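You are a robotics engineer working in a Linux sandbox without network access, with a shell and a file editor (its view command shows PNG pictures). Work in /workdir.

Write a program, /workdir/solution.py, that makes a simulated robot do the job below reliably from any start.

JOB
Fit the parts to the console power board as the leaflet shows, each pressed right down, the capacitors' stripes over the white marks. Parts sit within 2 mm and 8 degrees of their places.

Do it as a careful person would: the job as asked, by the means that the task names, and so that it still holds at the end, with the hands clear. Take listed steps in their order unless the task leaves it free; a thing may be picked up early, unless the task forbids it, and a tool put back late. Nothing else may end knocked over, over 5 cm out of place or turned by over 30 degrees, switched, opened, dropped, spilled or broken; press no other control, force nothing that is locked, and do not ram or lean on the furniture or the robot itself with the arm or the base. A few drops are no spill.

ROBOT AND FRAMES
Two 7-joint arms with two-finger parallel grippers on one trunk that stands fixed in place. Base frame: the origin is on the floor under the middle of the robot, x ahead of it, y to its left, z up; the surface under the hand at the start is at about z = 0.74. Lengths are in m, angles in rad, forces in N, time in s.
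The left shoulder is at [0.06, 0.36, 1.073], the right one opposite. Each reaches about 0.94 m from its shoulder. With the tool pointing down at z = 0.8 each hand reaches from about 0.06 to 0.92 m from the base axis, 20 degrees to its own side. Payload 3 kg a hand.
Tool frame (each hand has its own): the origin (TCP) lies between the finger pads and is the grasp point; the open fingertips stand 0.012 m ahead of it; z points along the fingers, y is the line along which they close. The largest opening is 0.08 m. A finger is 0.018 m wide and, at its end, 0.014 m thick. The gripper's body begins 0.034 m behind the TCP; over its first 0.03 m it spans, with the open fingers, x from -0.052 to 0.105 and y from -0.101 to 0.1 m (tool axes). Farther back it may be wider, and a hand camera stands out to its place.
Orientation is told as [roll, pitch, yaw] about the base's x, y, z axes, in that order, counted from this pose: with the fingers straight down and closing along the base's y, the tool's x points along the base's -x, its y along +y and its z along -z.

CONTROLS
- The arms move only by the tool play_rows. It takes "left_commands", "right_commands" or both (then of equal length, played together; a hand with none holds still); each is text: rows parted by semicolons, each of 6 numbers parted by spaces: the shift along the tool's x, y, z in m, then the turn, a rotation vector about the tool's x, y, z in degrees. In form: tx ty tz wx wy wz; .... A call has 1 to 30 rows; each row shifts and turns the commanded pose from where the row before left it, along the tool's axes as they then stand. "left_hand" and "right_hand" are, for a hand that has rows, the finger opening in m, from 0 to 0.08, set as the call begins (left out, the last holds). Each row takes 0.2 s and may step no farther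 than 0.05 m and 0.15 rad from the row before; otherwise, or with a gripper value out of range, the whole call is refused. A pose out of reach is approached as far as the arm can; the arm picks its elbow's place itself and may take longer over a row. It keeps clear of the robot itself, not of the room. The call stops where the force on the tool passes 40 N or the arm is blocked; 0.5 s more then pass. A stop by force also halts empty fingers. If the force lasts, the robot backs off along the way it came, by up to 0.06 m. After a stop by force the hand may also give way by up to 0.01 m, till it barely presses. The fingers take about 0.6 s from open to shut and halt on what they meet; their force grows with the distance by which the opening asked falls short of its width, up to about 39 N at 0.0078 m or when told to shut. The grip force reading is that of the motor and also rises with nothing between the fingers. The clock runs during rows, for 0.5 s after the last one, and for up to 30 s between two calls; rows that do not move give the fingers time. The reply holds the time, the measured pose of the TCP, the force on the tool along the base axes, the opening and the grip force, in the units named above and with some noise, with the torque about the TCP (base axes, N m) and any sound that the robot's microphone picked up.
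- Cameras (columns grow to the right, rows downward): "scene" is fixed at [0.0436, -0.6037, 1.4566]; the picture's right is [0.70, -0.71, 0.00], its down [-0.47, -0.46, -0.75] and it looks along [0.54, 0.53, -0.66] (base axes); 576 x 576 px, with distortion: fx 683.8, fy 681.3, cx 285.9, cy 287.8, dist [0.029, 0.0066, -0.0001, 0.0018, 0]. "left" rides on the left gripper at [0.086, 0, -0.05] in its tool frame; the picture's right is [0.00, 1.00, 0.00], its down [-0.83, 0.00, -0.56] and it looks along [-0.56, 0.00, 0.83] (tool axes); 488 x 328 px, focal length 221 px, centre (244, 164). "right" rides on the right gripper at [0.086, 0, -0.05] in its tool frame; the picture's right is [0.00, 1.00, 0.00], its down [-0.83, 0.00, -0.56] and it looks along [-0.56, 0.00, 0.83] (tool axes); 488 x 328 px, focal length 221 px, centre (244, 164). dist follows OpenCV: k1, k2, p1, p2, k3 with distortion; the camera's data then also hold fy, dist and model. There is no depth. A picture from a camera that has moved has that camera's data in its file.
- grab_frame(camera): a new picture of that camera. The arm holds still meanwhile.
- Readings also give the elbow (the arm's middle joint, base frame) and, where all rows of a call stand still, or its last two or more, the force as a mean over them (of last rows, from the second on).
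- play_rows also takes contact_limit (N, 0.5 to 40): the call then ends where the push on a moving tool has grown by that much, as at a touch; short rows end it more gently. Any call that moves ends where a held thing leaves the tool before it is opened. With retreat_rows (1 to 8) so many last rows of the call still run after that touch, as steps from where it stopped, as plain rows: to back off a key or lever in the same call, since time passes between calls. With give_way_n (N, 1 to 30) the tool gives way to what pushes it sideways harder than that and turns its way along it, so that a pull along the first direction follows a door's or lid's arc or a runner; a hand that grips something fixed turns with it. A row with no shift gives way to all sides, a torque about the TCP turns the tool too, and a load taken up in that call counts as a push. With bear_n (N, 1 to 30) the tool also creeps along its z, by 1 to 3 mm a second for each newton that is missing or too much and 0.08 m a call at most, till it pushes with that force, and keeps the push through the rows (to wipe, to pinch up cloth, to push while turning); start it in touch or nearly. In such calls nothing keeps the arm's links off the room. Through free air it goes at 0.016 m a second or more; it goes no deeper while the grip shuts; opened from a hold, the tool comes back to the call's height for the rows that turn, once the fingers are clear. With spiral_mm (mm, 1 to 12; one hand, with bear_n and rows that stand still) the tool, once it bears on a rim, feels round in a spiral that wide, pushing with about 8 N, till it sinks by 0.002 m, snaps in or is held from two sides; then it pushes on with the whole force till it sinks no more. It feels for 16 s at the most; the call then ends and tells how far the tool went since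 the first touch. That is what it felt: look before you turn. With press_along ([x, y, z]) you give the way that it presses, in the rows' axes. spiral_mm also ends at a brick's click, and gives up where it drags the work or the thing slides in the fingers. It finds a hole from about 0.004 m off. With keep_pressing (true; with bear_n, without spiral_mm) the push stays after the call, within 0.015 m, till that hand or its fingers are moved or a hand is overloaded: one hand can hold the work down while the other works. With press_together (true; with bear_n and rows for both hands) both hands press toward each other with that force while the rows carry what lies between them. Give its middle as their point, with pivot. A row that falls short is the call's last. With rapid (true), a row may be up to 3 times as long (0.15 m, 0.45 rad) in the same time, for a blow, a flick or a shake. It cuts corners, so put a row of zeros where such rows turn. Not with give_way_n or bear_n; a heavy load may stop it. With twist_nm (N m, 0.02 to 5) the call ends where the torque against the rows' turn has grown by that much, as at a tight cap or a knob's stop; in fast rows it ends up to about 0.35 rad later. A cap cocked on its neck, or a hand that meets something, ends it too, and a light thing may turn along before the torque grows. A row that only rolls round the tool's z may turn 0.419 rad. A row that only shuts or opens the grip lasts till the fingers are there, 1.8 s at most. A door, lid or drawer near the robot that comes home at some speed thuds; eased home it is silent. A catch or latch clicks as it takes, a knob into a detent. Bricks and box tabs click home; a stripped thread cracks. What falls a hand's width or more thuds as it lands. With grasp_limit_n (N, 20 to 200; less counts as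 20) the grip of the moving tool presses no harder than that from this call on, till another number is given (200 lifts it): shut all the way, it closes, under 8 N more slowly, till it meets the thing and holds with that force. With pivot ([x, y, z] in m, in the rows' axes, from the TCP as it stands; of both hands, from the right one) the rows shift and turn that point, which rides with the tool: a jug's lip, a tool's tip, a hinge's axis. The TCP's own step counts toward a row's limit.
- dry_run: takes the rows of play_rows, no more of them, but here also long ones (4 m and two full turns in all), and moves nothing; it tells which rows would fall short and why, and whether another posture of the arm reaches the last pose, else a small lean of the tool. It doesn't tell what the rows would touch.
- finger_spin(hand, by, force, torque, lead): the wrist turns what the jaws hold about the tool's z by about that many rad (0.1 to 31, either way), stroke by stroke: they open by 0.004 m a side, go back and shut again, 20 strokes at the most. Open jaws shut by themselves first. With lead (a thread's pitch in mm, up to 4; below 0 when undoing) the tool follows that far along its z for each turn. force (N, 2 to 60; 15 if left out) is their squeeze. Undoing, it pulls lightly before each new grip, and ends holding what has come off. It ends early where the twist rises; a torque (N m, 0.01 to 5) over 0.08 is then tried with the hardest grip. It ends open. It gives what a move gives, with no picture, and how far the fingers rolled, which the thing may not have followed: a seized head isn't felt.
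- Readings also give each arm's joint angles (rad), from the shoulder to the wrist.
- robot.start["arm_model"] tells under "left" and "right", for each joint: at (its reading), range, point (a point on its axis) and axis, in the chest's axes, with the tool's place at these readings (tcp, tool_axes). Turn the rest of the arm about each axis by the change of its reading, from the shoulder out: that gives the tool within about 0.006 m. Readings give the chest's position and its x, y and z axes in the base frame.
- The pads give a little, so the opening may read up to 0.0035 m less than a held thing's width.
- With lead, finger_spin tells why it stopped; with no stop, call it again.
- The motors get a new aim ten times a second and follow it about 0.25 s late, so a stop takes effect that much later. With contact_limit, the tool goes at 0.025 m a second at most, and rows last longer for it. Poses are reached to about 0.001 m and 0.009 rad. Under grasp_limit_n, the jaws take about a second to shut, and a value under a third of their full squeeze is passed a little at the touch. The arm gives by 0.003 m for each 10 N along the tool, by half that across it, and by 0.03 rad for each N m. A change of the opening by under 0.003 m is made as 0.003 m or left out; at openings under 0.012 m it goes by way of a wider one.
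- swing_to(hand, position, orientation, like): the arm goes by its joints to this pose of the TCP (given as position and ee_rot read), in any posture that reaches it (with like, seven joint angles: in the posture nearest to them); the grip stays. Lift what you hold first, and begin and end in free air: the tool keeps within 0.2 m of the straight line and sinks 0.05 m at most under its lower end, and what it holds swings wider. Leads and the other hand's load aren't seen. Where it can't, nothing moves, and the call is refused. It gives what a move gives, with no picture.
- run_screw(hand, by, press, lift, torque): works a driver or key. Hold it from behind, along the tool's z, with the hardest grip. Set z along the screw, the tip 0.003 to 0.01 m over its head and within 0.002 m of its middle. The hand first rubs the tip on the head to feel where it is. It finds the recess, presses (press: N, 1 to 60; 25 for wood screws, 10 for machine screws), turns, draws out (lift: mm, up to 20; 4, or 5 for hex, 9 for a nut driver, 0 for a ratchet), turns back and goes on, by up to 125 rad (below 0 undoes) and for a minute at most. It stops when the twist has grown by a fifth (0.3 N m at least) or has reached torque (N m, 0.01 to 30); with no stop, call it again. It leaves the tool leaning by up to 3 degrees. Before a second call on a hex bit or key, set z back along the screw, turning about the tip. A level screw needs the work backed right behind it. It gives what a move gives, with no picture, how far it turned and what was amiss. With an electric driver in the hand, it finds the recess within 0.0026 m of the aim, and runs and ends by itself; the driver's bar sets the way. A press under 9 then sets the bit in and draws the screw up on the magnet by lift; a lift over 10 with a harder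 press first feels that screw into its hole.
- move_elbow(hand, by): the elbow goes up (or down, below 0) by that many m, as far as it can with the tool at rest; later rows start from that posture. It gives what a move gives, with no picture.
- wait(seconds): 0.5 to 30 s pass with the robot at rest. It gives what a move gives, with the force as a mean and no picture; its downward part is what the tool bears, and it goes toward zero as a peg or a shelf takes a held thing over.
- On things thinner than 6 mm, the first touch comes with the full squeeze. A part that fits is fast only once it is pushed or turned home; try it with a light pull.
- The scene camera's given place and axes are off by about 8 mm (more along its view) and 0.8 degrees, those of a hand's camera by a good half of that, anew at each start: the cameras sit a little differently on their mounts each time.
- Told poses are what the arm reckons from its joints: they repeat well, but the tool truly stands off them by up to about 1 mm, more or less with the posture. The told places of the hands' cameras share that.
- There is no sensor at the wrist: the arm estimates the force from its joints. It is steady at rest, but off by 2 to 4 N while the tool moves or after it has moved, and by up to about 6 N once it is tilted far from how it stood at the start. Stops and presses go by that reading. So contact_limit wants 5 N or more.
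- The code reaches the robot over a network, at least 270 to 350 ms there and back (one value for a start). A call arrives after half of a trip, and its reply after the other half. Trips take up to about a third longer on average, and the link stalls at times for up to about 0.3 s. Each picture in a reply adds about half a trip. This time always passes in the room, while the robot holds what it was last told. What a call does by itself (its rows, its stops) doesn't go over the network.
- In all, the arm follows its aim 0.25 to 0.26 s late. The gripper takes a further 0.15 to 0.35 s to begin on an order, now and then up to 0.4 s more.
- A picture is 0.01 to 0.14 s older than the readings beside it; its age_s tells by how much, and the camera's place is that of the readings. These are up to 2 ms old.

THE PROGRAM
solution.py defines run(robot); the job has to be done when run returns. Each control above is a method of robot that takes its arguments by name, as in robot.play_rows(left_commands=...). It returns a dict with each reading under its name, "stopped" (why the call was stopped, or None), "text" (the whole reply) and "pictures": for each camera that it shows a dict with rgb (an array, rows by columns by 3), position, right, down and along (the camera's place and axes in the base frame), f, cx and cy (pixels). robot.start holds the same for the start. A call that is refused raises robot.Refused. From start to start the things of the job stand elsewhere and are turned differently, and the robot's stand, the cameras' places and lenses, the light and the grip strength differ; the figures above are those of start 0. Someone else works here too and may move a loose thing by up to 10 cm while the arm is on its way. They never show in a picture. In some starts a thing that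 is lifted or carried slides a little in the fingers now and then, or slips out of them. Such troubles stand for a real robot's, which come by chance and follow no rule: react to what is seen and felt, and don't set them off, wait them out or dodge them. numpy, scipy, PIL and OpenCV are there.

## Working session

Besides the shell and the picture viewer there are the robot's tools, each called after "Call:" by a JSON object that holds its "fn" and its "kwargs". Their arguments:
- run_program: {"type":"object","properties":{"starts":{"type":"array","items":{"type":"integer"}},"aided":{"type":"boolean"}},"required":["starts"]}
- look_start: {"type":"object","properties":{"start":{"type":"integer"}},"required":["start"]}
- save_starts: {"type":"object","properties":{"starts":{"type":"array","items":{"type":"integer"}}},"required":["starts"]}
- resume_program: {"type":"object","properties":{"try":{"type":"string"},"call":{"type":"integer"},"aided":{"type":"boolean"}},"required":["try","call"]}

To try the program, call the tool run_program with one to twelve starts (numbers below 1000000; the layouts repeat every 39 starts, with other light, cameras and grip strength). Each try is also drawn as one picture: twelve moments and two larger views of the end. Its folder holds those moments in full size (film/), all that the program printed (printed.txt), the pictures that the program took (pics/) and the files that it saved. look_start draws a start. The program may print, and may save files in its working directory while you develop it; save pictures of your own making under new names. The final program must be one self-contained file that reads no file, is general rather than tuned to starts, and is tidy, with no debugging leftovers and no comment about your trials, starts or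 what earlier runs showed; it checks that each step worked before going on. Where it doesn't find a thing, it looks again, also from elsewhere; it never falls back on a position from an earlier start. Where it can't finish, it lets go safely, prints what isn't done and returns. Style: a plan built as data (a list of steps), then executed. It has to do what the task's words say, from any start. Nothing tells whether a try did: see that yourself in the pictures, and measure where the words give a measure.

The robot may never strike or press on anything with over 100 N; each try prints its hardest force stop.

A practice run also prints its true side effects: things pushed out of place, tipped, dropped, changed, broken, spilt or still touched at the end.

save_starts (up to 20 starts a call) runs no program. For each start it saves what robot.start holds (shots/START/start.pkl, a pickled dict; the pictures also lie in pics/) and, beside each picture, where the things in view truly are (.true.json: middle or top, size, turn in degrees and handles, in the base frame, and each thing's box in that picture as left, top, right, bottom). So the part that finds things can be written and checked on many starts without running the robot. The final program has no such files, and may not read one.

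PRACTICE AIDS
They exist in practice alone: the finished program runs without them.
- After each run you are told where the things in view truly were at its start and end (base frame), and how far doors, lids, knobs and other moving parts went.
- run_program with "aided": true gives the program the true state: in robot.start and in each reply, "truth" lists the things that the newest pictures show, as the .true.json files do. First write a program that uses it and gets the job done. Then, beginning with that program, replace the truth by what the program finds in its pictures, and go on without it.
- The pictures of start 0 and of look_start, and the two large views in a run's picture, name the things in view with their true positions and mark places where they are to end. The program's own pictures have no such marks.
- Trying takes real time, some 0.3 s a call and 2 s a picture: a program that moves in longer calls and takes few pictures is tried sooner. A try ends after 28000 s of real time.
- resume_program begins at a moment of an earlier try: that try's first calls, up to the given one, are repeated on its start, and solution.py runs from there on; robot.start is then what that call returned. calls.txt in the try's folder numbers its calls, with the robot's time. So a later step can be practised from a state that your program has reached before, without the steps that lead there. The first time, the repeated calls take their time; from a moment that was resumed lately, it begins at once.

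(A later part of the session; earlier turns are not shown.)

```bash
cd /workdir; ls; wc -l src/*; cat build.sh; cat harness.py; cat src/00_head* src/10_geom*
```

```text
__pycache__
bd.py
build.sh
core.py
devlib.py
ds.py
ed.py
harness.py
mon.sh
o1.txt
o2.txt
off.py
pics
rp.py
runs
shots
sk.py
solution.py
src
start0
sv.py
t1.py
t10.py
t11.py
t12.py
t13.py
t14.py
t15.py
t16.py
t17.py
t18.py
t19.py
t2.py
t20.py
t21.py
t22.py
t23.py
t24.py
t25.py
t26.py
t27.py
t3.py
t30.py
t31.py
t32.py
t33.py
t34.py
t35.py
t36.py
t37.py
t38.py
t4.py
t5.py
t6.py
t7.py
t8.py
t9.py
tr.sh
truth.py
v
viewparts.py
x1.py
x2.py
    22 src/00_head.py
    68 src/10_geom.py
   198 src/20_models.py
   191 src/30_board.py
   216 src/40_fit.py
   151 src/50_search.py
    98 src/60_solids.py
   226 src/65_arms.py
   295 src/70_bench.py
   299 src/75_grasps.py
   173 src/80_work.py
   297 src/85_fitter.py
    27 src/99_run.py
  2261 total
#!/bin/sh
# core.py: importable offline; solution.py: with harness (dev, plus an optional experiment file) or stripped (final)
cd /workdir; cat src/*.py > core.py; printf '\n\ndef trace(*words):\n    print(*words)\n\n\ndef keep(*a, **k):\n    pass\n\n\n_state = {"cards": {}}\n' >> core.py
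if [ "$1" = final ]; then cat src/*.py | grep -v '# DBG' > solution.py; else cat src/*.py harness.py $1 > solution.py; fi
python3 -c "import core"


# ---- development harness
import pickle as _pickle, time as _time, traceback as _traceback
np.set_printoptions(precision=2, suppress=True, linewidth=200)
_state = {"calls": 0, "t": 0.0, "rgb": {}, "cards": {}}


def trace(*words):
    with open("trace.txt", "a") as f:
        print(f"[{_state['calls']} {_state['t']:.0f}s cpu{_time.process_time():.0f}]", *words, file=f)


def keep(tag, views, **things):
    import zlib
    slim = []
    for v in views:
        d = dict(vars(v))
        d["call"] = _state["rgb"][zlib.crc32(v.rgb[::7, ::7].tobytes())]
        d["rgb"] = None
        d["even"] = float(np.std(v.colours[..., 1] / (v.rgb[..., 1] + 1e-3), where=v.rgb[..., 1] > 20)) > 1e-4
        d["card"] = _state["cards"][v.hand]
        d["colours"] = None
        d["hidden"] = v.hidden.astype(np.float16)
        slim.append(d)
    for k, t in things.items():
        if isinstance(t, Part):
            things[k] = dict(vars(t))
        if isinstance(t, Bench):
            things[k] = {**vars(t), "loose": [dict(vars(p)) for p in t.loose]}
    with open("keep.pkl", "ab") as f:
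        _pickle.dump(zlib.compress(_pickle.dumps((tag, _state["calls"], slim, things))), f)


class _Proxy:
    def __init__(self, robot):
        self._robot, self.Refused, self._log = robot, robot.Refused, open("log.pkl", "wb")
        self.start = self._keep("start", {}, robot.start)

    def _keep(self, name, args, reply):
        slim = dict(reply)
        slim["pictures"] = {c: {**p, "rgb": cv2.imencode(".png", p["rgb"])[1]} for c, p in (reply.get("pictures") or {}).items()}
        if name == "grab_frame":
            import zlib
            _state["rgb"][zlib.crc32(reply["pictures"][args["camera"]]["rgb"][::7, ::7].tobytes())] = _state["calls"]
        _pickle.dump((name, args, slim), self._log)
        self._log.flush()
        _state["t"] = reply.get("time", _state["t"])
        if reply.get("stopped") or "heard" in reply.get("text", ""):
            trace("   reply:", str(reply.get("stopped"))[:110], [l for l in reply["text"].split("\n") if "heard" in l or "went" in l])
        return {k: v for k, v in reply.items() if k != "truth"}

    def __getattr__(self, name):
        def call(**args):
            _state["calls"] += 1
            try:
                return self._keep(name, args, getattr(self._robot, name)(**args))
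            except self.Refused as e:
                _pickle.dump((name, args, {"refused": str(e)}), self._log)
                raise
        return call


_run = run


def run(robot):
    cv2.setNumThreads(1)
    try:
        _run(_Proxy(robot))
    except Exception:
        trace(_traceback.format_exc())
        print(_traceback.format_exc()[-100:])
    trace("end")
"""Fit the thirteen parts to the console power board in the order of the leaflet.

Poses are 4 x 4 matrices in the base frame, in metres; the shape tables are in millimetres.
A part's own frame has its origin in the middle of the underside of its body, z up (the pins
point along -z), and x and y along the board's x and y when it is fitted.
"""
import itertools
from contextlib import suppress
from dataclasses import dataclass, replace
from functools import cache

import cv2
import numpy as np
from scipy.optimize import least_squares
from scipy.spatial.transform import Rotation

MM = 1e-3
HANDS = ("left", "right")
OTHER = {"left": "right", "right": "left"}
SIDE = {"left": 1.0, "right": -1.0}
X, Y, Z = np.eye(3)


# ---------------------------------------------------------------------------------- geometry

FINGERS_DOWN = np.diag([-1.0, 1.0, -1.0])


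def pose(position=(0, 0, 0), rotation=None):
    T = np.eye(4)
    T[:3, 3] = position
    if rotation is not None:
        T[:3, :3] = rotation
    return T


def inverse(T):
    return pose(-T[:3, :3].T @ T[:3, 3], T[:3, :3].T)


def apply(T, points):
    return np.asarray(points) @ T[:3, :3].T + T[:3, 3]


def turn(axis, degrees):
    """Rotation matrix about a unit axis."""
    return cv2.Rodrigues(np.asarray(axis, float) * np.radians(degrees))[0]


def from_vector(v):
    """Pose from a shift and a rotation vector."""
    return pose(v[:3], cv2.Rodrigues(np.array(v[3:], float))[0])


def to_vector(T):
    return np.r_[T[:3, 3], Rotation.from_matrix(T[:3, :3]).as_rotvec()]


def angle_between(A, B):
    """Angle in degrees between the orientations of two poses."""
    return np.degrees(np.arccos(np.clip((np.sum(A[:3, :3] * B[:3, :3]) - 1) / 2, -1, 1)))


def distance(A, B):
    return np.linalg.norm(A[:3, 3] - B[:3, 3])


def shifted(T, shift):
    """The pose moved along the base axes."""
    return pose(T[:3, 3] + shift, T[:3, :3])


def frame(z, x):
    """Rotation with this z axis and its x axis as near to x as can be."""
    z = np.asarray(z, float) / np.linalg.norm(z)
    x = np.asarray(x, float) - np.dot(x, z) * z
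    x /= np.linalg.norm(x)
    return np.column_stack([x, np.cross(z, x), z])


def pointing(yaw=0.0, pitch=0.0):
    """Tool orientation: fingers down, pitched (camera up is positive), then yawed."""
    return turn(Z, yaw) @ turn(Y, pitch) @ FINGERS_DOWN


def between(A, B, share):
    """The pose at that share of the straight way from A to B."""
    spin = Rotation.from_matrix(A[:3, :3].T @ B[:3, :3]).as_rotvec()
    return pose(A[:3, 3] + share * (B[:3, 3] - A[:3, 3]), A[:3, :3] @ cv2.Rodrigues(share * spin)[0])
```

```bash
cd /workdir; cat src/20_models* src/30_board*
```

```text
# -------------------------------------------------------------------------- shapes of things

# Colour of each material beside the mat, and how much darker or brighter it may show.
MATERIALS = {
    "mat": ((0.78, 1.00, 0.75), 0.55, 1.2),
    "table": ((1.10, 1.10, 1.08), 0.6, 1.2),
    "black": ((0.50, 0.48, 0.49), 0.3, 1.4),
    "white": ((1.65, 1.60, 1.45), 0.5, 1.15),
    "metal": ((1.35, 1.33, 1.28), 0.5, 1.5),
    "pin": ((1.40, 1.35, 1.18), 0.55, 1.5),
    "mirror": ((1.10, 1.20, 1.05), 0.5, 1.6),
    "yellow": ((1.50, 1.22, 0.25), 0.5, 1.25),
    "gold": ((1.25, 1.10, 0.50), 0.5, 1.25),
    "red": ((1.35, 0.38, 0.35), 0.5, 1.25),
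    "copper": ((1.05, 0.45, 0.15), 0.45, 1.3),
    "brown": ((1.15, 0.80, 0.50), 0.5, 1.2),
    "blue": ((0.35, 0.70, 1.25), 0.45, 1.25),
    "green": ((0.36, 0.80, 0.42), 0.45, 1.25),
    "stripe": ((1.30, 1.30, 1.20), 0.5, 1.25),
    "white print": ((0.90, 0.88, 0.85), 0.5, 1.3),
    "gold print": ((0.75, 0.92, 0.45), 0.5, 1.25),
    "grey": ((1.00, 0.99, 0.94), 0.1, 2.2),
    "finger": ((1.30, 1.30, 1.30), 0.35, 1.5),
}
PIN_LENGTH = 7.0


def prism(axis, outline, low, high, material, ends=None, smooth=False):
    """Faces of a convex prism; the outline runs anticlockwise in the two axes after `axis`.

    A face is (corners, material, group); the faces of a group are taken to shade alike."""
    outline = np.asarray(outline, float)
    lower, upper = (np.roll(np.column_stack([np.full(len(outline), h), outline]), axis, 1) for h in (low, high))
    faces = [(upper, ends or material, None), (lower[::-1], material, None)]
    for i in range(len(outline)):
        corners = np.array([lower[i - 1], lower[i], upper[i], upper[i - 1]])
        faces.append((corners, material, "round" if smooth else None))
    return faces


def box(x, y, z, material):
    """Faces of a box; a side given as one number reaches that far both ways."""
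    (x0, x1), (y0, y1), (z0, z1) = ((-s, s) if np.isscalar(s) else s for s in (x, y, z))
    return prism(2, [(x0, y0), (x1, y0), (x1, y1), (x0, y1)], z0, z1, material)


def ring(radius, count, centre=(0, 0)):
    arc = 2 * np.pi * (np.arange(count) + 0.5) / count
    return np.add(centre, radius * np.column_stack([np.cos(arc), np.sin(arc)]))


def rounded(half_a, half_b, radius, centre=(0, 0)):
    corners = ring(radius * 1.03, 12)
    return corners + np.sign(corners) * (half_a - radius, half_b - radius) + centre


def sleeve_print(radius, middle, spread, low, high, material):
    """A patch on the side of an upright can, `spread` degrees to both sides of `middle`."""
    arc = np.radians(np.linspace(middle - spread, middle + spread, 7))
    rim = (radius + 0.1) * np.column_stack([np.cos(arc), np.sin(arc)])
    return [(np.array([[*a, low], [*b, low], [*b, high], [*a, high]]), material, f"print {middle}")
            for a, b in zip(rim, rim[1:])]


def can(radius, height, sleeve, stripe, text, second_line):
    band = sleeve_print(radius, -90, 32, 0.135 * height, height, stripe)
    fold = [(np.vstack([corners[[3, 2]], corners[[2, 3]] * (0.7, 0.7, 1)]) + 0.2 * Z, stripe, None) for corners, _, _ in band]
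    lines = [face for middle in (0, 180) for spread, low in ((49, 0.58), (second_line, 0.41))
             for face in sleeve_print(radius, middle, spread, low * height, (low + 0.13) * height, text)]
    return (prism(2, ring(radius, 24), 0, height, sleeve, smooth=True)
            + prism(2, ring(0.8 * radius, 12), height, height + 0.1, "mirror")[:1] + band + fold + lines)


class Shape:
    """Faces made ready for drawing."""

    def __init__(self, faces):
        self.corners = np.vstack([corners for corners, _, _ in faces]) * MM
        ends = np.cumsum([len(corners) for corners, _, _ in faces])
        self.spans = list(zip(np.r_[0, ends[:-1]], ends))
        normals = np.array([np.cross(c[1] - c[0], c[2] - c[1]) for c, _, _ in faces], float)
        self.normals = normals / np.linalg.norm(normals, axis=1, keepdims=True)
        self.anchors = self.corners[[first for first, _ in self.spans]]
        keys = [(material, group or tuple(np.round(normal, 1) + 0))
                for (_, material, group), normal in zip(faces, self.normals)]
        groups = list(dict.fromkeys(keys))
        self.labels = np.array([groups.index(key) + 1 for key in keys])
        self.materials = [material for material, _ in groups]


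@dataclass
class Kind:
    """One kind of part: the size of its body, its pins and its looks."""
    size: tuple
    pins: tuple
    faces: list
    distinct: float                 # the share of its outline that it usually explains in a picture
    round: bool = False
    either_way: bool = False        # it looks and fits the same after half a turn
    flats: tuple = None             # the boxes whose sides the fingers meet, closing along x and along y

    def __post_init__(self):
        self.flats = self.flats or ((self.size[0] / 2, self.size[1] / 2, (0, self.size[2])),) * 2
        legs = [(corners, material, "round") for pin in self.pins for corners, material, _ in
                prism(2, ring(0.8, 6, pin), 0.4 - PIN_LENGTH, 0, "pin")]
        self.shape, self.body = Shape(self.faces + legs), Shape(self.faces)
        self.middle = np.array([0, 0, self.size[2] / 2]) * MM


KINDS = {
    "output connector": Kind(
        (12, 26, 14), ((0, -8), (0, 0), (0, 8)),
        box(5.9, 12.7, (0, 14), "white") + box((5.9, 8), 3.8, (6, 11.5), "brown")
        + box(3.1, 10.5, (14, 14.1), "black")[:1], 0.55,
        flats=(((-6, 8), 3.8, (6, 11.5)), (6, 13, (0, 14)))),
    "mains connector": Kind(
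        (18, 24, 16), ((5, -7), (5, 7), (-5, 0)),
        box(8.6, 11.6, (0, 15.7), "black") + box((-8.2, -4.2), 10.8, (15.7, 15.9), "white")[:1], 0.3),
    "film capacitor": Kind(
        (26, 11, 19), ((-11.25, 0), (11.25, 0)),
        box(13, 5.5, (0, 19), "yellow"), 0.6, either_way=True),
    "disc varistor": Kind(
        (18, 6, 20), ((-5, 0), (5, 0)),
        prism(1, ring(9, 16, (11, 0)), -2, 2, "blue", smooth=True)
        + prism(1, ring(7.8, 16, (11, 0)), -3, 3, "blue", smooth=True)
        + box(7, 2, (0, 5), "blue"), 0.4,
        either_way=True, flats=((9, 2, (9, 13)), (6.5, 3, (5, 18)))),
    "bridge rectifier": Kind(
        (22, 6, 19), ((-7.5, 0), (-2.5, 0), (2.5, 0), (7.5, 0)),
        prism(1, [(0, -11), (15, -11), (19, -7), (19, 11), (0, 11)], -2.5, 2.5, "black")
        + box((-6.5, -0.5), 2.2, (18.9, 19.1), "red"), 0.12,
        flats=((11, 2.5, (0, 15)), (11, 2.5, (0, 19)))),
    "copper choke": Kind(
        (26, 20, 25), ((-9, -6.5), (-9, 6.5), (9, -6.5), (9, 6.5)),
        box(13, 10, (0, 2.5), "black") + box((-12, -9.5), 7, (2.5, 24), "black")
        + box((9.5, 12), 7, (2.5, 24), "black") + box(1.2, 10, (2.5, 25), "white")
        + prism(0, ring(9, 16, (0, 14)), -9.5, 9.5, "copper", smooth=True), 0.4,
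        either_way=True, flats=((12, 7, (0, 24)), (2, 10, (0, 25)))),
    "transformer": Kind(
        (34, 30, 28), ((-13, -11), (-13, 11), (13, -5), (13, 5)),
        box(17, 15, (0, 3), "black") + prism(2, rounded(16, 10.5, 4), 3, 24, "red", smooth=True)
        + box(6, 15, (3, 28), "yellow") + box((-13.5, -9), 6.5, (23.9, 24.1), "white"), 0.48,
        flats=((16, 7, (3, 24)), (6, 15, (0, 28)))),
    "small capacitor": Kind(
        (16, 16, 25), ((0, -3.75), (0, 3.75)),
        can(8, 25, "green", "gold", "gold print", 28), 0.2, round=True),
    "transistor heat sink": Kind(
        (36, 14, 32), ((-12.5, 0), (12.5, 0), (0, -4.5)),
        box(18, (-2, 1), (0, 32), "metal") + box(6, (-7, -2), (3, 19), "black")
        + [face for x in np.linspace(-17.3, 17.3, 7) for face in box((x - 0.7, x + 0.7), (1, 9), (0, 32), "metal")], 0.4,
        flats=((18, (-2, 9), (0, 32)), (18, (-7, 9), (0, 32)))),
    "large capacitor": Kind(
        (22, 22, 36), ((0, -5), (0, 5)),
        can(11, 36, "black", "stripe", "white print", 41), 0.22, round=True),
}

# The footprints printed on the board, from the middle of its upper face.
PLACES = {
    "J2": ("output connector", (99, 2)),
    "J1": ("mains connector", (-96, -34)),
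    "C1": ("film capacitor", (-88, 40)),
    "RV1": ("disc varistor", (-90, 4)),
    "D1": ("bridge rectifier", (-44, 2)),
    "L1": ("copper choke", (-44, 38)),
    "T1": ("transformer", (26, -4)),
    "C4": ("small capacitor", (68, 36)),
    "C5": ("small capacitor", (68, 2)),
    "C6": ("small capacitor", (68, -32)),
    "Q1": ("transistor heat sink", (12, 42)),
    "C2": ("large capacitor", (-54, -34)),
    "C3": ("large capacitor", (-16, -34)),
}


# The tray, from the middle of its mat: its foam pads (middle, size) and the ticket on it.
TRAY_HALF = np.array([0.33, 0.15])
MAT_THICKNESS, PAD_HEIGHT, BOARD_HEIGHT = 8 * MM, 9 * MM, 18 * MM
PADS = [((-280, 80), (32, 26)), ((-220, 80), (24, 24)), ((-160, 80), (34, 28)), ((160, 80), (24, 24)),
        ((220, 80), (19, 34)), ((-220, 10), (30, 30)), ((-160, 10), (22, 44)), ((160, 10), (42, 38)),
        ((220, 10), (30, 30)), ((-220, -60), (26, 14)), ((-160, -60), (24, 24)), ((160, -60), (30, 14)),
        ((220, -60), (34, 22))]
BOARD_HALF = np.array([0.119, 0.069])


def finger_shape(opening):
    """Both fingers in the tool frame."""
    tip = [(-6, -8.7), (9.3, -8.7), (12, -6), (12, 6), (9.3, 8.7), (-6, 8.7)]
    faces = []
    for side in (1, -1):
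        gap = opening / MM / 2
        for low, high, material in ((0, 8.6, "black"), (8.6, 14.3, "finger")):
            faces += prism(1, tip, *sorted(side * (gap + y) for y in (low, high)), material)
        for outline, half in (([(19, -26), (26, -26), (14.5, -6), (8, -6)], 9.5),
                              ([(13, -40), (26, -40), (26, -26), (13, -26)], 10.5)):
            faces += prism(0, ((np.array(outline) + (gap, 0)) * (side, 1))[::side], -half, half, "finger")
    return Shape(faces)


# ------------------------------------------------------------------------ pictures and board


@dataclass
class View:
    """One picture of a hand's camera, with the pose and opening of that hand."""
    hand: str
    rgb: np.ndarray
    lens: np.ndarray            # f, cx, cy
    camera: np.ndarray
    tool: np.ndarray
    opening: float
    colours: np.ndarray = None  # the picture without the camera's cast
    hidden: np.ndarray = None   # inverse depth of what may stand in front of a part
    ground: np.ndarray = None   # which of GROUNDS each pixel shows where no part lies
    dim: float = 1.0            # how much darker than usual a part may show, as under a hand

    def project(self, points, camera=None):
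        """Pixels of base-frame points, and their depths."""
        local = apply(inverse(self.camera if camera is None else camera), points)
        depth = np.maximum(local[..., 2], 1e-3)
        return self.lens[0] * local[..., :2] / depth[..., None] + self.lens[1:], local[..., 2]

    def sample(self, image, points):
        """The image's values at base-frame points, and whether each point is in the picture."""
        pixels, depths = self.project(points)
        limits = np.array(image.shape[1::-1]) - 1
        inside = np.all((pixels > 0) & (pixels < limits), -1) & (depths > 0.02)
        at = np.clip(np.round(pixels), 0, limits).astype(int)
        inside &= self.hidden[at[..., 1], at[..., 0]] * depths < 1
        return image[at[..., 1], at[..., 0]], inside

    def flat(self, image, plane, centre, half, step):
        """The image as it falls on the z = 0 plane of a pose: columns along x, rows along y."""
        size = np.round(2 * np.asarray(half) / step).astype(int) + 1
        grid = np.array([[step, 0, centre[0] - half[0]], [0, step, centre[1] - half[1]], [0, 0, 1]])
        f, cx, cy = self.lens
        local = (inverse(self.camera) @ plane)[:3, [0, 1, 3]]
        warp = np.array([[f, 0, cx], [0, f, cy], [0, 0, 1]]) @ local @ grid
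        return cv2.warpPerspective(image, warp, tuple(size), flags=cv2.INTER_LINEAR | cv2.WARP_INVERSE_MAP)


def print_of_board(centre, half, step, angle=0.0):
    """The board's white print and the rims of its holes, drawn round a point of it."""
    fine = 4
    size = np.round(2 * np.asarray(half) / step).astype(int) + 1
    image = np.zeros((size[1] * fine, size[0] * fine), np.uint8)
    spin = turn(Z, angle)[:2, :2]

    def pixels(points):
        cells = ((np.asarray(points) * MM - centre) @ spin.T + half) / step
        return np.round(((cells + 0.5) * fine - 0.5) * 16).astype(np.int32)

    arc = np.radians(np.arange(0, 361, 10))
    circle = np.column_stack([np.cos(arc), np.sin(arc)])
    line = max(1, round(0.7 * MM / step * fine))
    for kind, spot in PLACES.values():
        part = KINDS[kind]
        reach = np.array(part.size[:2]) / 2 + (1.1 if part.round else 0.8)
        if part.round:
            cv2.polylines(image, [pixels(spot + reach * circle)], True, 200, line, shift=4)
            cv2.fillPoly(image, [pixels(spot + reach * circle[18:])], 255, shift=4)
        else:
            box = reach * [[-1, -1], [1, -1], [1, 1], [-1, 1]]
            cv2.polylines(image, [pixels(spot + box)], True, 200, line, shift=4)
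        for pin in part.pins:
            cv2.fillPoly(image, [pixels(np.add(spot, pin) + 2.2 * circle)], 190, shift=4)
            cv2.fillPoly(image, [pixels(np.add(spot, pin) + 1.25 * circle)], 0, shift=4)
    return cv2.resize(image, tuple(size), interpolation=cv2.INTER_AREA).astype(np.float32)


def whiteness(view):
    """Bright where the picture is neither green nor dark."""
    return view.rgb[..., 0].astype(np.float32)


def band_pass(image, fine, coarse):
    return cv2.GaussianBlur(image, (0, 0), fine) - cv2.GaussianBlur(image, (0, 0), coarse)


def search_board(view, height):
    """Best match of the board's print anywhere in a picture: its pose and the score."""
    step, half, span = 2 * MM, np.array([0.115, 0.115]), np.array([0.45, 0.45])
    axis = view.camera[:3, 2]
    centre = (view.camera[:3, 3] + axis * (height - view.camera[2, 3]) / axis[2])[:2]
    flat = view.flat(cv2.GaussianBlur(whiteness(view), (0, 0), 0.7), pose((0, 0, height)), centre, span, step)
    flat = np.clip(band_pass(flat, 0.8, 4), -25, 25)
    best = (0.0, None)
    for angle in np.arange(0, 360, 3):
        model = band_pass(print_of_board(np.zeros(2), half, step, angle), 0.8, 4)
        scores = cv2.matchTemplate(flat, np.clip(model, -40, 40), cv2.TM_CCORR)
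        _, score, _, spot = cv2.minMaxLoc(scores)
        if score > best[0]:
            best = (score, angle, spot, np.clip(model, -40, 40))
    _, angle, (column, row), model = best
    patch = flat[row:row + model.shape[0], column:column + model.shape[1]][np.abs(model) > 2]
    score = np.corrcoef(patch, model[np.abs(model) > 2])[0, 1]
    middle = centre - span + half + np.array([column, row]) * step
    return pose((*middle, height), turn(Z, angle)), score


def match_print(view, board, centre, half, reach, step=0.25 * MM):
    """Where a patch of the board's print shows: its offset in the board's plane, and the score."""
    half = np.round(np.asarray(half) / step) * step
    reach = round(reach / step) * step
    depth = view.project(apply(board, [*centre, 0]))[1]
    blur = max(0.75 * depth / view.lens[0] / step, 0.6)
    coarse = 3 * MM / step
    margin = round(2 * coarse)
    model = band_pass(print_of_board(centre, half + margin * step, step), blur, coarse)
    seen = view.flat(whiteness(view), board, centre, half + reach + margin * step, step)
    if view.ground is None:
        seen = band_pass(seen, 0.6, coarse)
    else:
        bare = cv2.erode((view.hidden == 0).astype(np.float32), np.ones((5, 5), np.uint8))
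        around = view.flat(bare, board, centre, half + reach + margin * step, step)
        seen = around * (blurred(seen, 0.6) - blurred(seen * around, coarse) / (blurred(around, coarse) + 1e-3))
        model *= view.flat(bare, board, centre, half + margin * step, step)
    inner = np.s_[margin:-margin, margin:-margin]
    scores = cv2.matchTemplate(seen[inner], model[inner], cv2.TM_CCOEFF_NORMED)
    _, score, _, (column, row) = cv2.minMaxLoc(scores)
    if not (0 < column < scores.shape[1] - 1 and 0 < row < scores.shape[0] - 1):
        return np.zeros(2), 0.0
    peak = []
    for index, (low, top, high) in ((column, scores[row, column - 1:column + 2]), (row, scores[row - 1:row + 2, column])):
        peak.append(index + 0.5 * (low - high) / min(low - 2 * top + high, -1e-9))
    return np.array(peak) * step - reach, score


def board_marks(view, board, coarse):
    """Points of the board and the pixels at which they show: whole footprints, or single holes."""
    points, pixels = [], []
    for kind, spot in PLACES.values():
        part = KINDS[kind]
        if coarse:
            patches = [(np.array(spot) * MM, (np.array(part.size[:2]) / 2 + 3) * MM, 9 * MM, 0.5 * MM, 0.5)]
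        else:
            patches = [(np.add(spot, pin) * MM, np.full(2, 2.75 * MM), 1.5 * MM, 0.25 * MM, 0.65) for pin in part.pins]
        for centre, half, reach, step, least in patches:
            offset, score = match_print(view, board, centre, half, reach, step)
            if score > least:
                points.append([*centre, 0])
                pixels.append(view.project(apply(board, [*(centre + offset), 0]))[0])
    return np.reshape(points, (-1, 3)), np.reshape(pixels, (-1, 2))


def sight_board(view, board):
    """The board's holes in one picture, from a rough pose: points and pixels, or None."""
    offset, _ = match_print(view, board, np.zeros(2), BOARD_HALF - 10 * MM, 30 * MM, 1 * MM)
    board = board @ pose((*offset, 0))
    for coarse in (True, False, False):
        points, pixels = board_marks(view, board, coarse)
        if len(points) < (5 if coarse else 12):
            return None
        prior = np.array([0.02, 0.02, 0.01, 0.02, 0.02, 0.1])

        def errors(v):
            seen = view.project(apply(board @ from_vector(v), points))[0]
            return np.r_[(seen - pixels).ravel(), 0.3 * v / prior]

        fit = least_squares(errors, np.zeros(6), loss="soft_l1", f_scale=0.4, x_scale=prior)
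        board = board @ from_vector(fit.x)
    good = np.hypot(*fit.fun[:-6].reshape(-1, 2).T) < 0.8
    return (points[good], pixels[good], board) if good.sum() >= 12 else None


def calibrate(sightings, board, eyes, fingers):
    """The board's pose, each camera's pose in its tool's frame, and how far each tool stands off its readings.

    `sightings` are views of the board, `eyes` the cameras' poses as told, and `fingers` gives for each hand
    the grasp point as its camera sees it."""
    eye_spread, arm_spread = [5 * MM] * 3 + [0.01] * 3, [0.7 * MM] * 3 + [0] * 3
    spread = np.array([[0.05, 0.05, 0.02, 0.002, 0.002, 0.2], eye_spread, eye_spread, arm_spread, arm_spread]
                      + [[0.3 * MM] * 3 + [0.001] * 3] * len(sightings))

    def unpack(values):
        steps = values.reshape(-1, 6) * spread
        return (board @ from_vector(steps[0]), {hand: eyes[hand] @ from_vector(steps[1 + i]) for i, hand in enumerate(HANDS)},
                dict(zip(HANDS, steps[3:5, :3])), steps[5:])

    def errors(values):
        found, mounted, offsets, slacks = unpack(values)
        out = [values] + [apply(mounted[hand], point) / (0.25 * MM) for hand, point in fingers.items()]
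        for (view, points, pixels), slack in zip(sightings, slacks):
            camera = shifted(view.tool, offsets[view.hand]) @ mounted[view.hand] @ from_vector(slack)
            out.append((view.project(apply(found, points), camera)[0] - pixels).ravel() / 0.25)
        return np.concatenate(out)

    return unpack(least_squares(errors, np.zeros(spread.size), method="lm").x)[:3]
```

```bash
cd /workdir; cat src/40_fit* src/50_search*
```

```text
# ----------------------------------------------------------------- fitting shapes to pictures


NEAREST = 0.01
GROUNDS = ("beyond", "other", "table", "mat", "pad", "board")


def cut_off(corners):
    """What is left of a face, given in a camera's frame, in front of the lens."""
    kept = []
    for a, b in zip(corners, np.roll(corners, -1, 0)):
        if a[2] >= NEAREST:
            kept.append(a)
        if (a[2] < NEAREST) != (b[2] < NEAREST):
            kept.append(a + (b - a) * (NEAREST - a[2]) / (b[2] - a[2]))
    return np.reshape(kept, (-1, 3))


def draw(shape, local, lens, window, fine=1):
    """Labels and inverse depths of a shape, posed in a camera's frame, in a window of pixels."""
    left, top, width, height = window
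    f = lens[0] * fine
    centre = (lens[1:] - (left, top) + 0.5) * fine - 0.5

    def fixed_point(points):
        return np.round(16 * (f * points[:, :2] / np.maximum(points[:, 2:], NEAREST) + centre)).astype(np.int32)

    corners = apply(local, shape.corners)
    fixed, all_in_front = fixed_point(corners), corners[:, 2].min() >= NEAREST
    normals = shape.normals @ local[:3, :3].T
    levels = np.sum(normals * apply(local, shape.anchors), axis=1)
    labels = np.zeros((height * fine, width * fine), np.uint8)
    nearness = np.zeros(labels.shape, np.float32)
    columns = ((np.arange(width * fine) - centre[0]) / f).astype(np.float32)
    rows = ((np.arange(height * fine) - centre[1]) / f).astype(np.float32)
    for index in np.flatnonzero(levels < -2e-4):
        span = slice(*shape.spans[index])
        outline = fixed[span] if all_in_front else fixed_point(cut_off(corners[span]))
        if len(outline) < 3:
            continue
        x0, y0 = np.maximum(outline.min(0) >> 4, 0)
        x1, y1 = np.minimum((outline.max(0) >> 4) + 2, labels.shape[::-1])
        if x1 <= x0 or y1 <= y0:
            continue
        mask = np.zeros((y1 - y0, x1 - x0), np.uint8)
        cv2.fillConvexPoly(mask, outline - (x0 << 4, y0 << 4), 1, shift=4)
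        a, b, c = (normals[index] / levels[index]).astype(np.float32)
        near = (a * columns[x0:x1] + c) + (b * rows[y0:y1])[:, None]
        front = (near > nearness[y0:y1, x0:x1]) & mask.view(bool)
        np.copyto(nearness[y0:y1, x0:x1], near, where=front)
        np.copyto(labels[y0:y1, x0:x1], np.uint8(shape.labels[index]), where=front)
    return labels, nearness


def blurred(image, sigma):
    return cv2.GaussianBlur(image, (0, 0), sigma, borderType=cv2.BORDER_REPLICATE)


def filled_in(image, known, sigma):
    """The image smoothed over its known pixels and carried on into the others."""
    weight = known.astype(np.float32)
    stack = np.dstack([image * weight[..., None], weight])
    total = blurred(stack, sigma)
    for share in (1e-2, 1e-4, 1e-6):
        stack = cv2.resize(stack, None, fx=0.4, fy=0.4, interpolation=cv2.INTER_AREA)
        total += share * cv2.resize(blurred(stack, sigma), weight.shape[::-1], interpolation=cv2.INTER_LINEAR)
        if min(stack.shape[:2]) < 3:
            break
    return total[..., :-1] / (total[..., -1:] + 1e-12)


def contrast(change, colour):
    """A change of colour in units of what shading and grain can cause: brightness and two hues."""
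    level = colour.mean(-1) + 0.02
    step = change.mean(-1)
    hue = change - (step / level)[..., None] * colour
    hue_spread = 0.06 + 0.06 * level
    return np.stack([step / (0.05 + 0.13 * level), (hue[..., 0] - hue[..., 1]) / hue_spread,
                     (hue[..., 2] - 0.5 * (hue[..., 0] + hue[..., 1])) / (1.4 * hue_spread)], -1)


def mismatch(seen, expected):
    """From 0 for like colours to 1 for unlike ones."""
    square = np.sum(contrast(seen - expected, expected) ** 2, -1)
    return square / (square + 4)


def nearest_shade(seen, material, play=0.0, dim=1.0):
    """The colour nearest to the one seen that the material can have; `dim` allows for deeper shadow."""
    colour, darkest, brightest = MATERIALS[material]
    colour = np.array(colour, np.float32)
    shade = np.clip(seen.mean(-1, keepdims=True) / colour.mean(), dim * darkest, brightest)
    limit = play * shade * colour.mean()
    return shade * colour + np.clip(seen - shade * colour, -limit, limit)


def mat_colour(views):
    """The colour in which a camera shows the mat, which then serves as its grey card."""
    pixels = np.vstack([blurred(view.rgb.astype(np.float32), 2)[::4, ::4].reshape(-1, 3) for view in views]) + 1
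    ratios = pixels / pixels[:, 1:2]
    usual = np.array(MATERIALS["mat"][0])
    for reach in (0.12, 0.06, 0.04):
        green = np.all(np.abs(ratios - usual) < reach, axis=1) & (pixels[:, 1] > 30)
        usual = np.median(ratios[green], 0)
    return usual * np.median(pixels[green, 1])


def balanced(rgb, card, even_out):
    """The picture in the colours of MATERIALS; `even_out` also lifts the shadows that lie on the mat."""
    mat = np.array(MATERIALS["mat"][0], np.float32)
    image = rgb * (mat / card).astype(np.float32)
    if even_out:
        small = cv2.resize(image, None, fx=0.25, fy=0.25, interpolation=cv2.INTER_AREA)
        green = np.all(np.abs(small / (small[..., 1:2] + 1e-3) - mat) < 0.045, axis=-1) & (small[..., 1] > 0.35)
        green = cv2.erode(green.astype(np.uint8), np.ones((3, 3), np.uint8)).astype(np.float32)
        sums = blurred(np.dstack([green * small[..., 1], green]), 4)
        sums += 0.03 * blurred(sums, 16) + 1e-4
        image /= cv2.resize(sums[..., 0] / sums[..., 1], image.shape[1::-1])[..., None]
    return image


def finger_nearness(view, tool, opening):
    """Inverse depth of a hand's fingers over the whole picture, drawn a little too large."""
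    window = (0, 0, *view.rgb.shape[1::-1])
    nearness = draw(finger_shape(opening), inverse(view.camera) @ tool, view.lens, window)[1]
    return cv2.dilate(nearness, np.ones((3, 3), np.uint8))


def compare(shape, T, view, soften=0.0, steps=True, whole=None):
    """How well a posed shape, which may be a piece of a `whole`, explains a picture.

    Returns two areas in mm2 (what it explains better than the surroundings would, and what it covers),
    and the normal equations for a step of the pose in the base frame."""
    fine = 2 if soften else 3
    sigma = np.hypot(0.75, soften)
    rim = int(1.5 + 1.5 * sigma)
    local = inverse(view.camera) @ T
    pixels, depths = view.project(apply(T, (whole or shape).corners))
    x0, y0 = np.maximum(pixels.min(0) - rim - 5, 0).astype(int)
    x1, y1 = np.minimum(pixels.max(0) + rim + 6, view.rgb.shape[1::-1]).astype(int)
    if depths.min() < 0.03 or x1 - x0 < 20 or y1 - y0 < 20:
        return np.zeros(2), np.zeros((6, 6)), np.zeros(6)
    size = (x1 - x0, y1 - y0)
    labels, nearness = draw(shape, local, view.lens, (x0, y0, *size), fine)
    if whole:
        nearness = draw(whole, local, view.lens, (x0, y0, *size), fine)[1]
    sharp = view.colours[y0:y1, x0:x1]
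    seen = blurred(sharp, soften) if soften else sharp
    coarse = labels[fine // 2::fine, fine // 2::fine]
    nearness = nearness[fine // 2::fine, fine // 2::fine]
    around = np.ones((2 * rim + 1,) * 2, np.uint8)
    reach = cv2.dilate(nearness, around)
    nearness = np.where(nearness > 0, cv2.dilate(nearness, around[:3, :3]), reach)
    usable = (reach > 0) & ~(view.hidden[y0:y1, x0:x1] > nearness)

    inner = cv2.erode(coarse, around[:3, :3]) == cv2.dilate(coarse, around[:3, :3])
    weight = ((0.03 + inner) * usable).ravel()
    count = len(shape.materials) + 1
    total = np.bincount(coarse.ravel(), weight, count) + 1e-6
    means = np.column_stack([np.bincount(coarse.ravel(), weight * sharp[..., c].ravel(), count) for c in range(3)])
    table = np.zeros((count, 4), np.float32)
    for label, material in enumerate(shape.materials, 1):
        table[label] = (*nearest_shade(means[label] / total[label], material, 0.07, view.dim), 1)
    layer = blurred(cv2.resize(table[labels], size, interpolation=cv2.INTER_AREA), sigma)
    behind = filled_in(sharp, reach == 0, 2.0)[usable]
    seen, cover = seen[usable], layer[usable][:, 3]
    expected = layer[usable][:, :3] + (1 - cover[:, None]) * behind
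    depth = 1 / nearness[usable]
    cell = (depth / view.lens[0] / MM) ** 2
    without, within = mismatch(seen, behind), mismatch(seen, expected)
    if view.ground is not None:
        for ground, material in (("pad", "black"), ("other", "grey")):
            on = view.ground[y0:y1, x0:x1][usable] == GROUNDS.index(ground)
            seen_odd, expected_odd = (mismatch(c[on], nearest_shade(c[on], material, 0.04)) for c in (seen, expected))
            without[on] = np.minimum(without[on], seen_odd)
            within[on] = np.minimum(within[on], np.maximum(seen_odd, expected_odd))
    areas = np.array([np.sum(cell * (without - within)), np.sum(cell * cover)])
    if not steps:
        return areas, None, None

    rows, columns = np.nonzero(usable)
    rays = np.column_stack([(columns + x0 - view.lens[1]) / view.lens[0],
                            (rows + y0 - view.lens[2]) / view.lens[0], np.ones(len(rows))])
    slopes = []
    for dx, dy in ((1, 0), (0, 1)):
        slope = cv2.Sobel(layer, cv2.CV_32F, dx, dy, ksize=1, scale=0.5)[usable]
        slopes.append(contrast(slope[:, :3] - slope[:, 3:] * behind, expected))
    error = contrast(seen - expected, expected)
    trust = 1 / (1 + np.sum(error ** 2, -1) / 4)
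    along = np.stack([slopes[0], slopes[1], -slopes[0] * rays[:, :1] - slopes[1] * rays[:, 1:2]], -1)
    along = -(along * (view.lens[0] / depth)[:, None, None]) @ view.camera[:3, :3].T
    lever = apply(view.camera, rays * depth[:, None]) - apply(T, shape.corners.mean(0))
    jacobian = np.concatenate([along, np.cross(lever[:, None], along)], -1)
    jacobian = (jacobian * np.sqrt(trust)[:, None, None]).reshape(-1, 6)
    error = (error * np.sqrt(trust)[:, None]).ravel()
    return areas, jacobian.T @ jacobian, jacobian.T @ error


def fit_shape(shape, T, views, spread=(5, 5, 3, 15, 15, 30), axes=np.eye(3), stages=(2, 2, 2, 1, 1, 1, 0, 0, 0, 0)):
    """The pose near T at which a shape fits the pictures best, and the areas of `compare` for each picture.

    `spread` is the doubt about T along and about the given axes, in mm and degrees."""
    centre = shape.corners.mean(0)
    basis = np.kron(np.eye(2), axes)
    scale = np.r_[np.array(spread[:3]) * MM, np.radians(spread[3:])]
    prior = basis @ np.diag(60 / scale ** 2) @ basis.T
    start = T
    for soften in stages:
        results = [compare(shape, T, view, soften) for view in views]
        off = np.r_[apply(T, centre) - apply(start, centre), to_vector(T @ inverse(start))[3:]]
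        step = 1.4 * np.linalg.solve(sum(r[1] for r in results) + 1.4 * prior, sum(r[2] for r in results) - prior @ off)
        step /= max(1.0, np.linalg.norm(step[:3]) / (2 * MM), np.linalg.norm(step[3:]) / 0.2)
        T = pose(apply(T, centre)) @ from_vector(step) @ pose(-apply(T, centre)) @ T
    return T, np.array([compare(shape, T, view, steps=False)[0] for view in views])


# ------------------------------------------------------------------ searching for loose parts

CELL = 1.5 * MM
LAYER = 3 * MM
DIRECTIONS = 6
NAMES = list(MATERIALS)


def resting_turns(kind):
    """The orientations, up to a turn about the vertical, in which a part can rest."""
    on_side = [frame(X, Z), frame(X, -Z), frame(X, Y), frame(X, -Y)]
    if kind.either_way:
        on_side = on_side[::2]
    if min(kind.size) < 0.5 * max(kind.size) and not kind.round:
        on_side = [R for R in on_side if abs(R[2, np.argmin(kind.size)]) > 0.5]
    return on_side + [np.eye(3), turn(X, 180)]


class Template:
    """A resting part seen from above: points with their materials, and points on its edges."""

    def __init__(self, kind, rotation):
        corners = kind.shape.corners @ rotation.T
        low, high = corners.min(0), corners.max(0)
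        self.rest = pose(-np.r_[(low + high)[:2] / 2, low[2]], rotation)
        self.yaws = np.arange(0, 180 if kind.either_way and abs(rotation[2, 2]) > 0.5 else 360, 12)
        fine, half = 3, 20
        above = pose((0, 0, 2.0), np.diag([1.0, -1, -1]))
        lens = np.array([2.0 / CELL, half, half])
        labels, nearness = draw(kind.shape, inverse(above) @ self.rest, lens, (0, 0, 2 * half, 2 * half), fine)
        channel = np.array([-1] + [NAMES.index(name) for name in kind.shape.materials])[labels]
        height = np.clip(2.0 - 1 / np.maximum(nearness, 1e-6), 0, high[2] - low[2]).astype(np.float32)
        if kind.round and abs(rotation[2, 2]) < 0.5:
            height = np.minimum(height, 0.75 * height.max())
        rows, columns = np.indices(labels.shape)
        plane = np.dstack([(columns + 0.5) / fine - 0.5 - half, half + 0.5 - (rows + 0.5) / fine]) * CELL

        pins = channel == NAMES.index("pin")
        inside = (channel >= 0) & (((rows % 6 == 1) & (columns % 6 == 1)) | (pins & (rows % 3 == 1) & (columns % 3 == 1)))
        self.areas = np.column_stack([plane[inside], height[inside]])
        self.channels = channel[inside]
        self.area_weights = np.where(pins[inside], 4.5, 9.0).astype(np.float32)

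        relief = blurred(np.dstack([channel == c for c in np.unique(channel)] + [height / (5 * MM)]).astype(np.float32), 1)
        gx, gy = cv2.Sobel(relief, -1, 1, 0), -cv2.Sobel(relief, -1, 0, 1)
        strength = np.sum(gx ** 2 + gy ** 2, -1)
        free = strength > 6
        chosen = []
        for row, column in sorted(zip(*np.nonzero(free)), key=lambda at: -strength[at]):
            if free[row, column]:
                chosen.append((row, column))
                free[max(row - 3, 0):row + 4, max(column - 3, 0):column + 4] = False
        chosen = tuple(np.transpose(chosen[::2]))
        self.edges = np.column_stack([plane[chosen], cv2.dilate(height, np.ones((5, 5), np.uint8))[chosen]])
        self.normals = 0.5 * np.degrees(np.arctan2(2 * np.sum(gx * gy, -1), np.sum(gx ** 2 - gy ** 2, -1)))[chosen]
        self.total = self.area_weights.sum() + EDGE_WEIGHT * len(self.edges)


EDGE_WEIGHT = 14.0
SHADES = 40


@cache
def templates(name):
    return [Template(KINDS[name], rotation) for rotation in resting_turns(KINDS[name])]


@cache
def material_table():
    """For every colour: how much better each material explains it than the mat or the table does."""
    levels = (np.arange(SHADES, dtype=np.float32) + 0.5) ** 1.5 * (2.2 / SHADES ** 1.5)
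    seen = np.stack(np.meshgrid(levels, levels, levels, indexing="ij"), -1).reshape(-1, 3)
    costs = np.column_stack([mismatch(seen * 1.6, nearest_shade(seen, name, 0.02) * 1.6) for name in NAMES])
    ground = costs[:, :2].min(1, keepdims=True)
    return np.column_stack([ground - costs, ground]).astype(np.float32)


def material_scores(image, on_pad):
    """The table's rows for each pixel; black counts as ground where a pad is expected."""
    bins = np.minimum(SHADES * (np.maximum(image, 0) / 2.2) ** (1 / 1.5), SHADES - 1).astype(np.int32)
    scores = material_table()[(bins[..., 0] * SHADES + bins[..., 1]) * SHADES + bins[..., 2]]
    return scores - (on_pad * np.maximum(scores[..., NAMES.index("black")], 0))[..., None]


def edge_scores(image):
    """How clearly an edge of each direction runs through each pixel."""
    image = np.log(image + 0.15)
    gx, gy = cv2.Sobel(image, -1, 1, 0, scale=0.25), cv2.Sobel(image, -1, 0, 1, scale=0.25)
    xx, xy, yy = (np.sum(a * b, -1, keepdims=True) for a, b in ((gx, gx), (gx, gy), (gy, gy)))
    twice = np.radians(np.arange(DIRECTIONS, dtype=np.float32) * 360 / DIRECTIONS)
    return np.maximum((xx - yy) * np.cos(twice) + 2 * xy * np.sin(twice), -0.3 * (xx + yy)) / (xx + yy + 0.06) - 0.2


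def evidence(views, centre, half, floor, layers):
    """Material and edge scores on level planes round a point, averaged over the views that see it."""
    count = 2 * half + 1
    total = np.zeros((layers, count, count, len(NAMES) + 1 + DIRECTIONS), np.float32)
    weight = np.zeros((layers, count, count, 1), np.float32)
    across = np.arange(-half, half + 1) * CELL
    grid = np.stack(np.meshgrid(floor + np.arange(layers) * LAYER, centre[1] + across, centre[0] + across, indexing="ij")[::-1], -1)
    for view in views:
        on_pad = view.ground == GROUNDS.index("pad")
        image = np.dstack([blurred(view.colours, 0.7), view.hidden + 1, on_pad]).astype(np.float32)
        flat = np.vstack([view.flat(image, pose((0, 0, floor + layer * LAYER)), centre, (half * CELL,) * 2, CELL)
                          for layer in range(layers)])
        depths = ((grid - view.camera[:3, 3]) @ view.camera[:3, 2]).reshape(flat.shape[:2])
        seen = (flat[..., 3] > 0.99) & ((flat[..., 3] - 1) * depths < 1)
        seen = cv2.erode(seen.astype(np.uint8), np.ones((3, 3), np.uint8))
        scores = np.dstack([material_scores(flat[..., :3], flat[..., 4]), edge_scores(flat[..., :3])])
        total += (scores * seen[..., None]).reshape(total.shape)
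        weight += seen.reshape(weight.shape)
    return total / np.maximum(weight, 1)


def propose(names, views, centre, reach, levels):
    """Rough resting poses for kinds of parts near a point, best first: (score, name, pose).

    `levels` are the heights of what a part may rest on there."""
    radius = int(np.ceil(reach / CELL))
    half = radius + 18
    floor = min(levels)
    layers = int((max(levels) - floor + 45 * MM) / LAYER) + 1
    volume = evidence(views, centre, half, floor, layers)
    strides = np.array(volume.strides[:3])[::-1] // volume.itemsize
    steps = np.array([(i, j) for i in range(-radius, radius + 1) for j in range(-radius, radius + 1)])
    bases = (steps + half) @ strides[:2]
    values = volume.ravel()
    found = []
    for name, level in itertools.product(names, levels):
        for template in templates(name):
            points = np.vstack([template.areas, template.edges])
            weights = np.r_[template.area_weights, np.full(len(template.edges), EDGE_WEIGHT, np.float32)]
            spins = np.array([turn(Z, yaw) for yaw in template.yaws])
            cells = np.round((points @ spins.transpose(0, 2, 1) + (0, 0, level - floor)) / (CELL, CELL, LAYER))
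            bins = np.round((template.normals + template.yaws[:, None]) * DIRECTIONS / 180) % DIRECTIONS
            channels = np.hstack([np.tile(template.channels, (len(spins), 1)), len(NAMES) + 1 + bins])
            offsets = (cells @ strides + channels).astype(np.int32)
            sparse = np.flatnonzero(np.all((steps + radius) % 2 == 0, axis=1))
            scores = values[bases[sparse, None, None] + offsets] @ weights
            for _ in range(2):
                step, spin = np.unravel_index(np.argmax(scores), scores.shape)
                scores[:, (spin + np.arange(-3, 4)) % len(spins)] = -np.inf
                near = np.flatnonzero(np.abs(steps - steps[sparse[step]]).max(1) <= 1)
                close = (spin + np.arange(-1, 2)) % len(spins)
                exact = values[bases[near, None, None] + offsets[close]] @ weights
                step, spin = np.unravel_index(np.argmax(exact), exact.shape)
                T = pose((*(centre + steps[near[step]] * CELL), level), spins[close[spin]]) @ template.rest
                found.append((exact.max() / template.total ** 0.4, name, T))
    return sorted(found, key=lambda item: -item[0])
```

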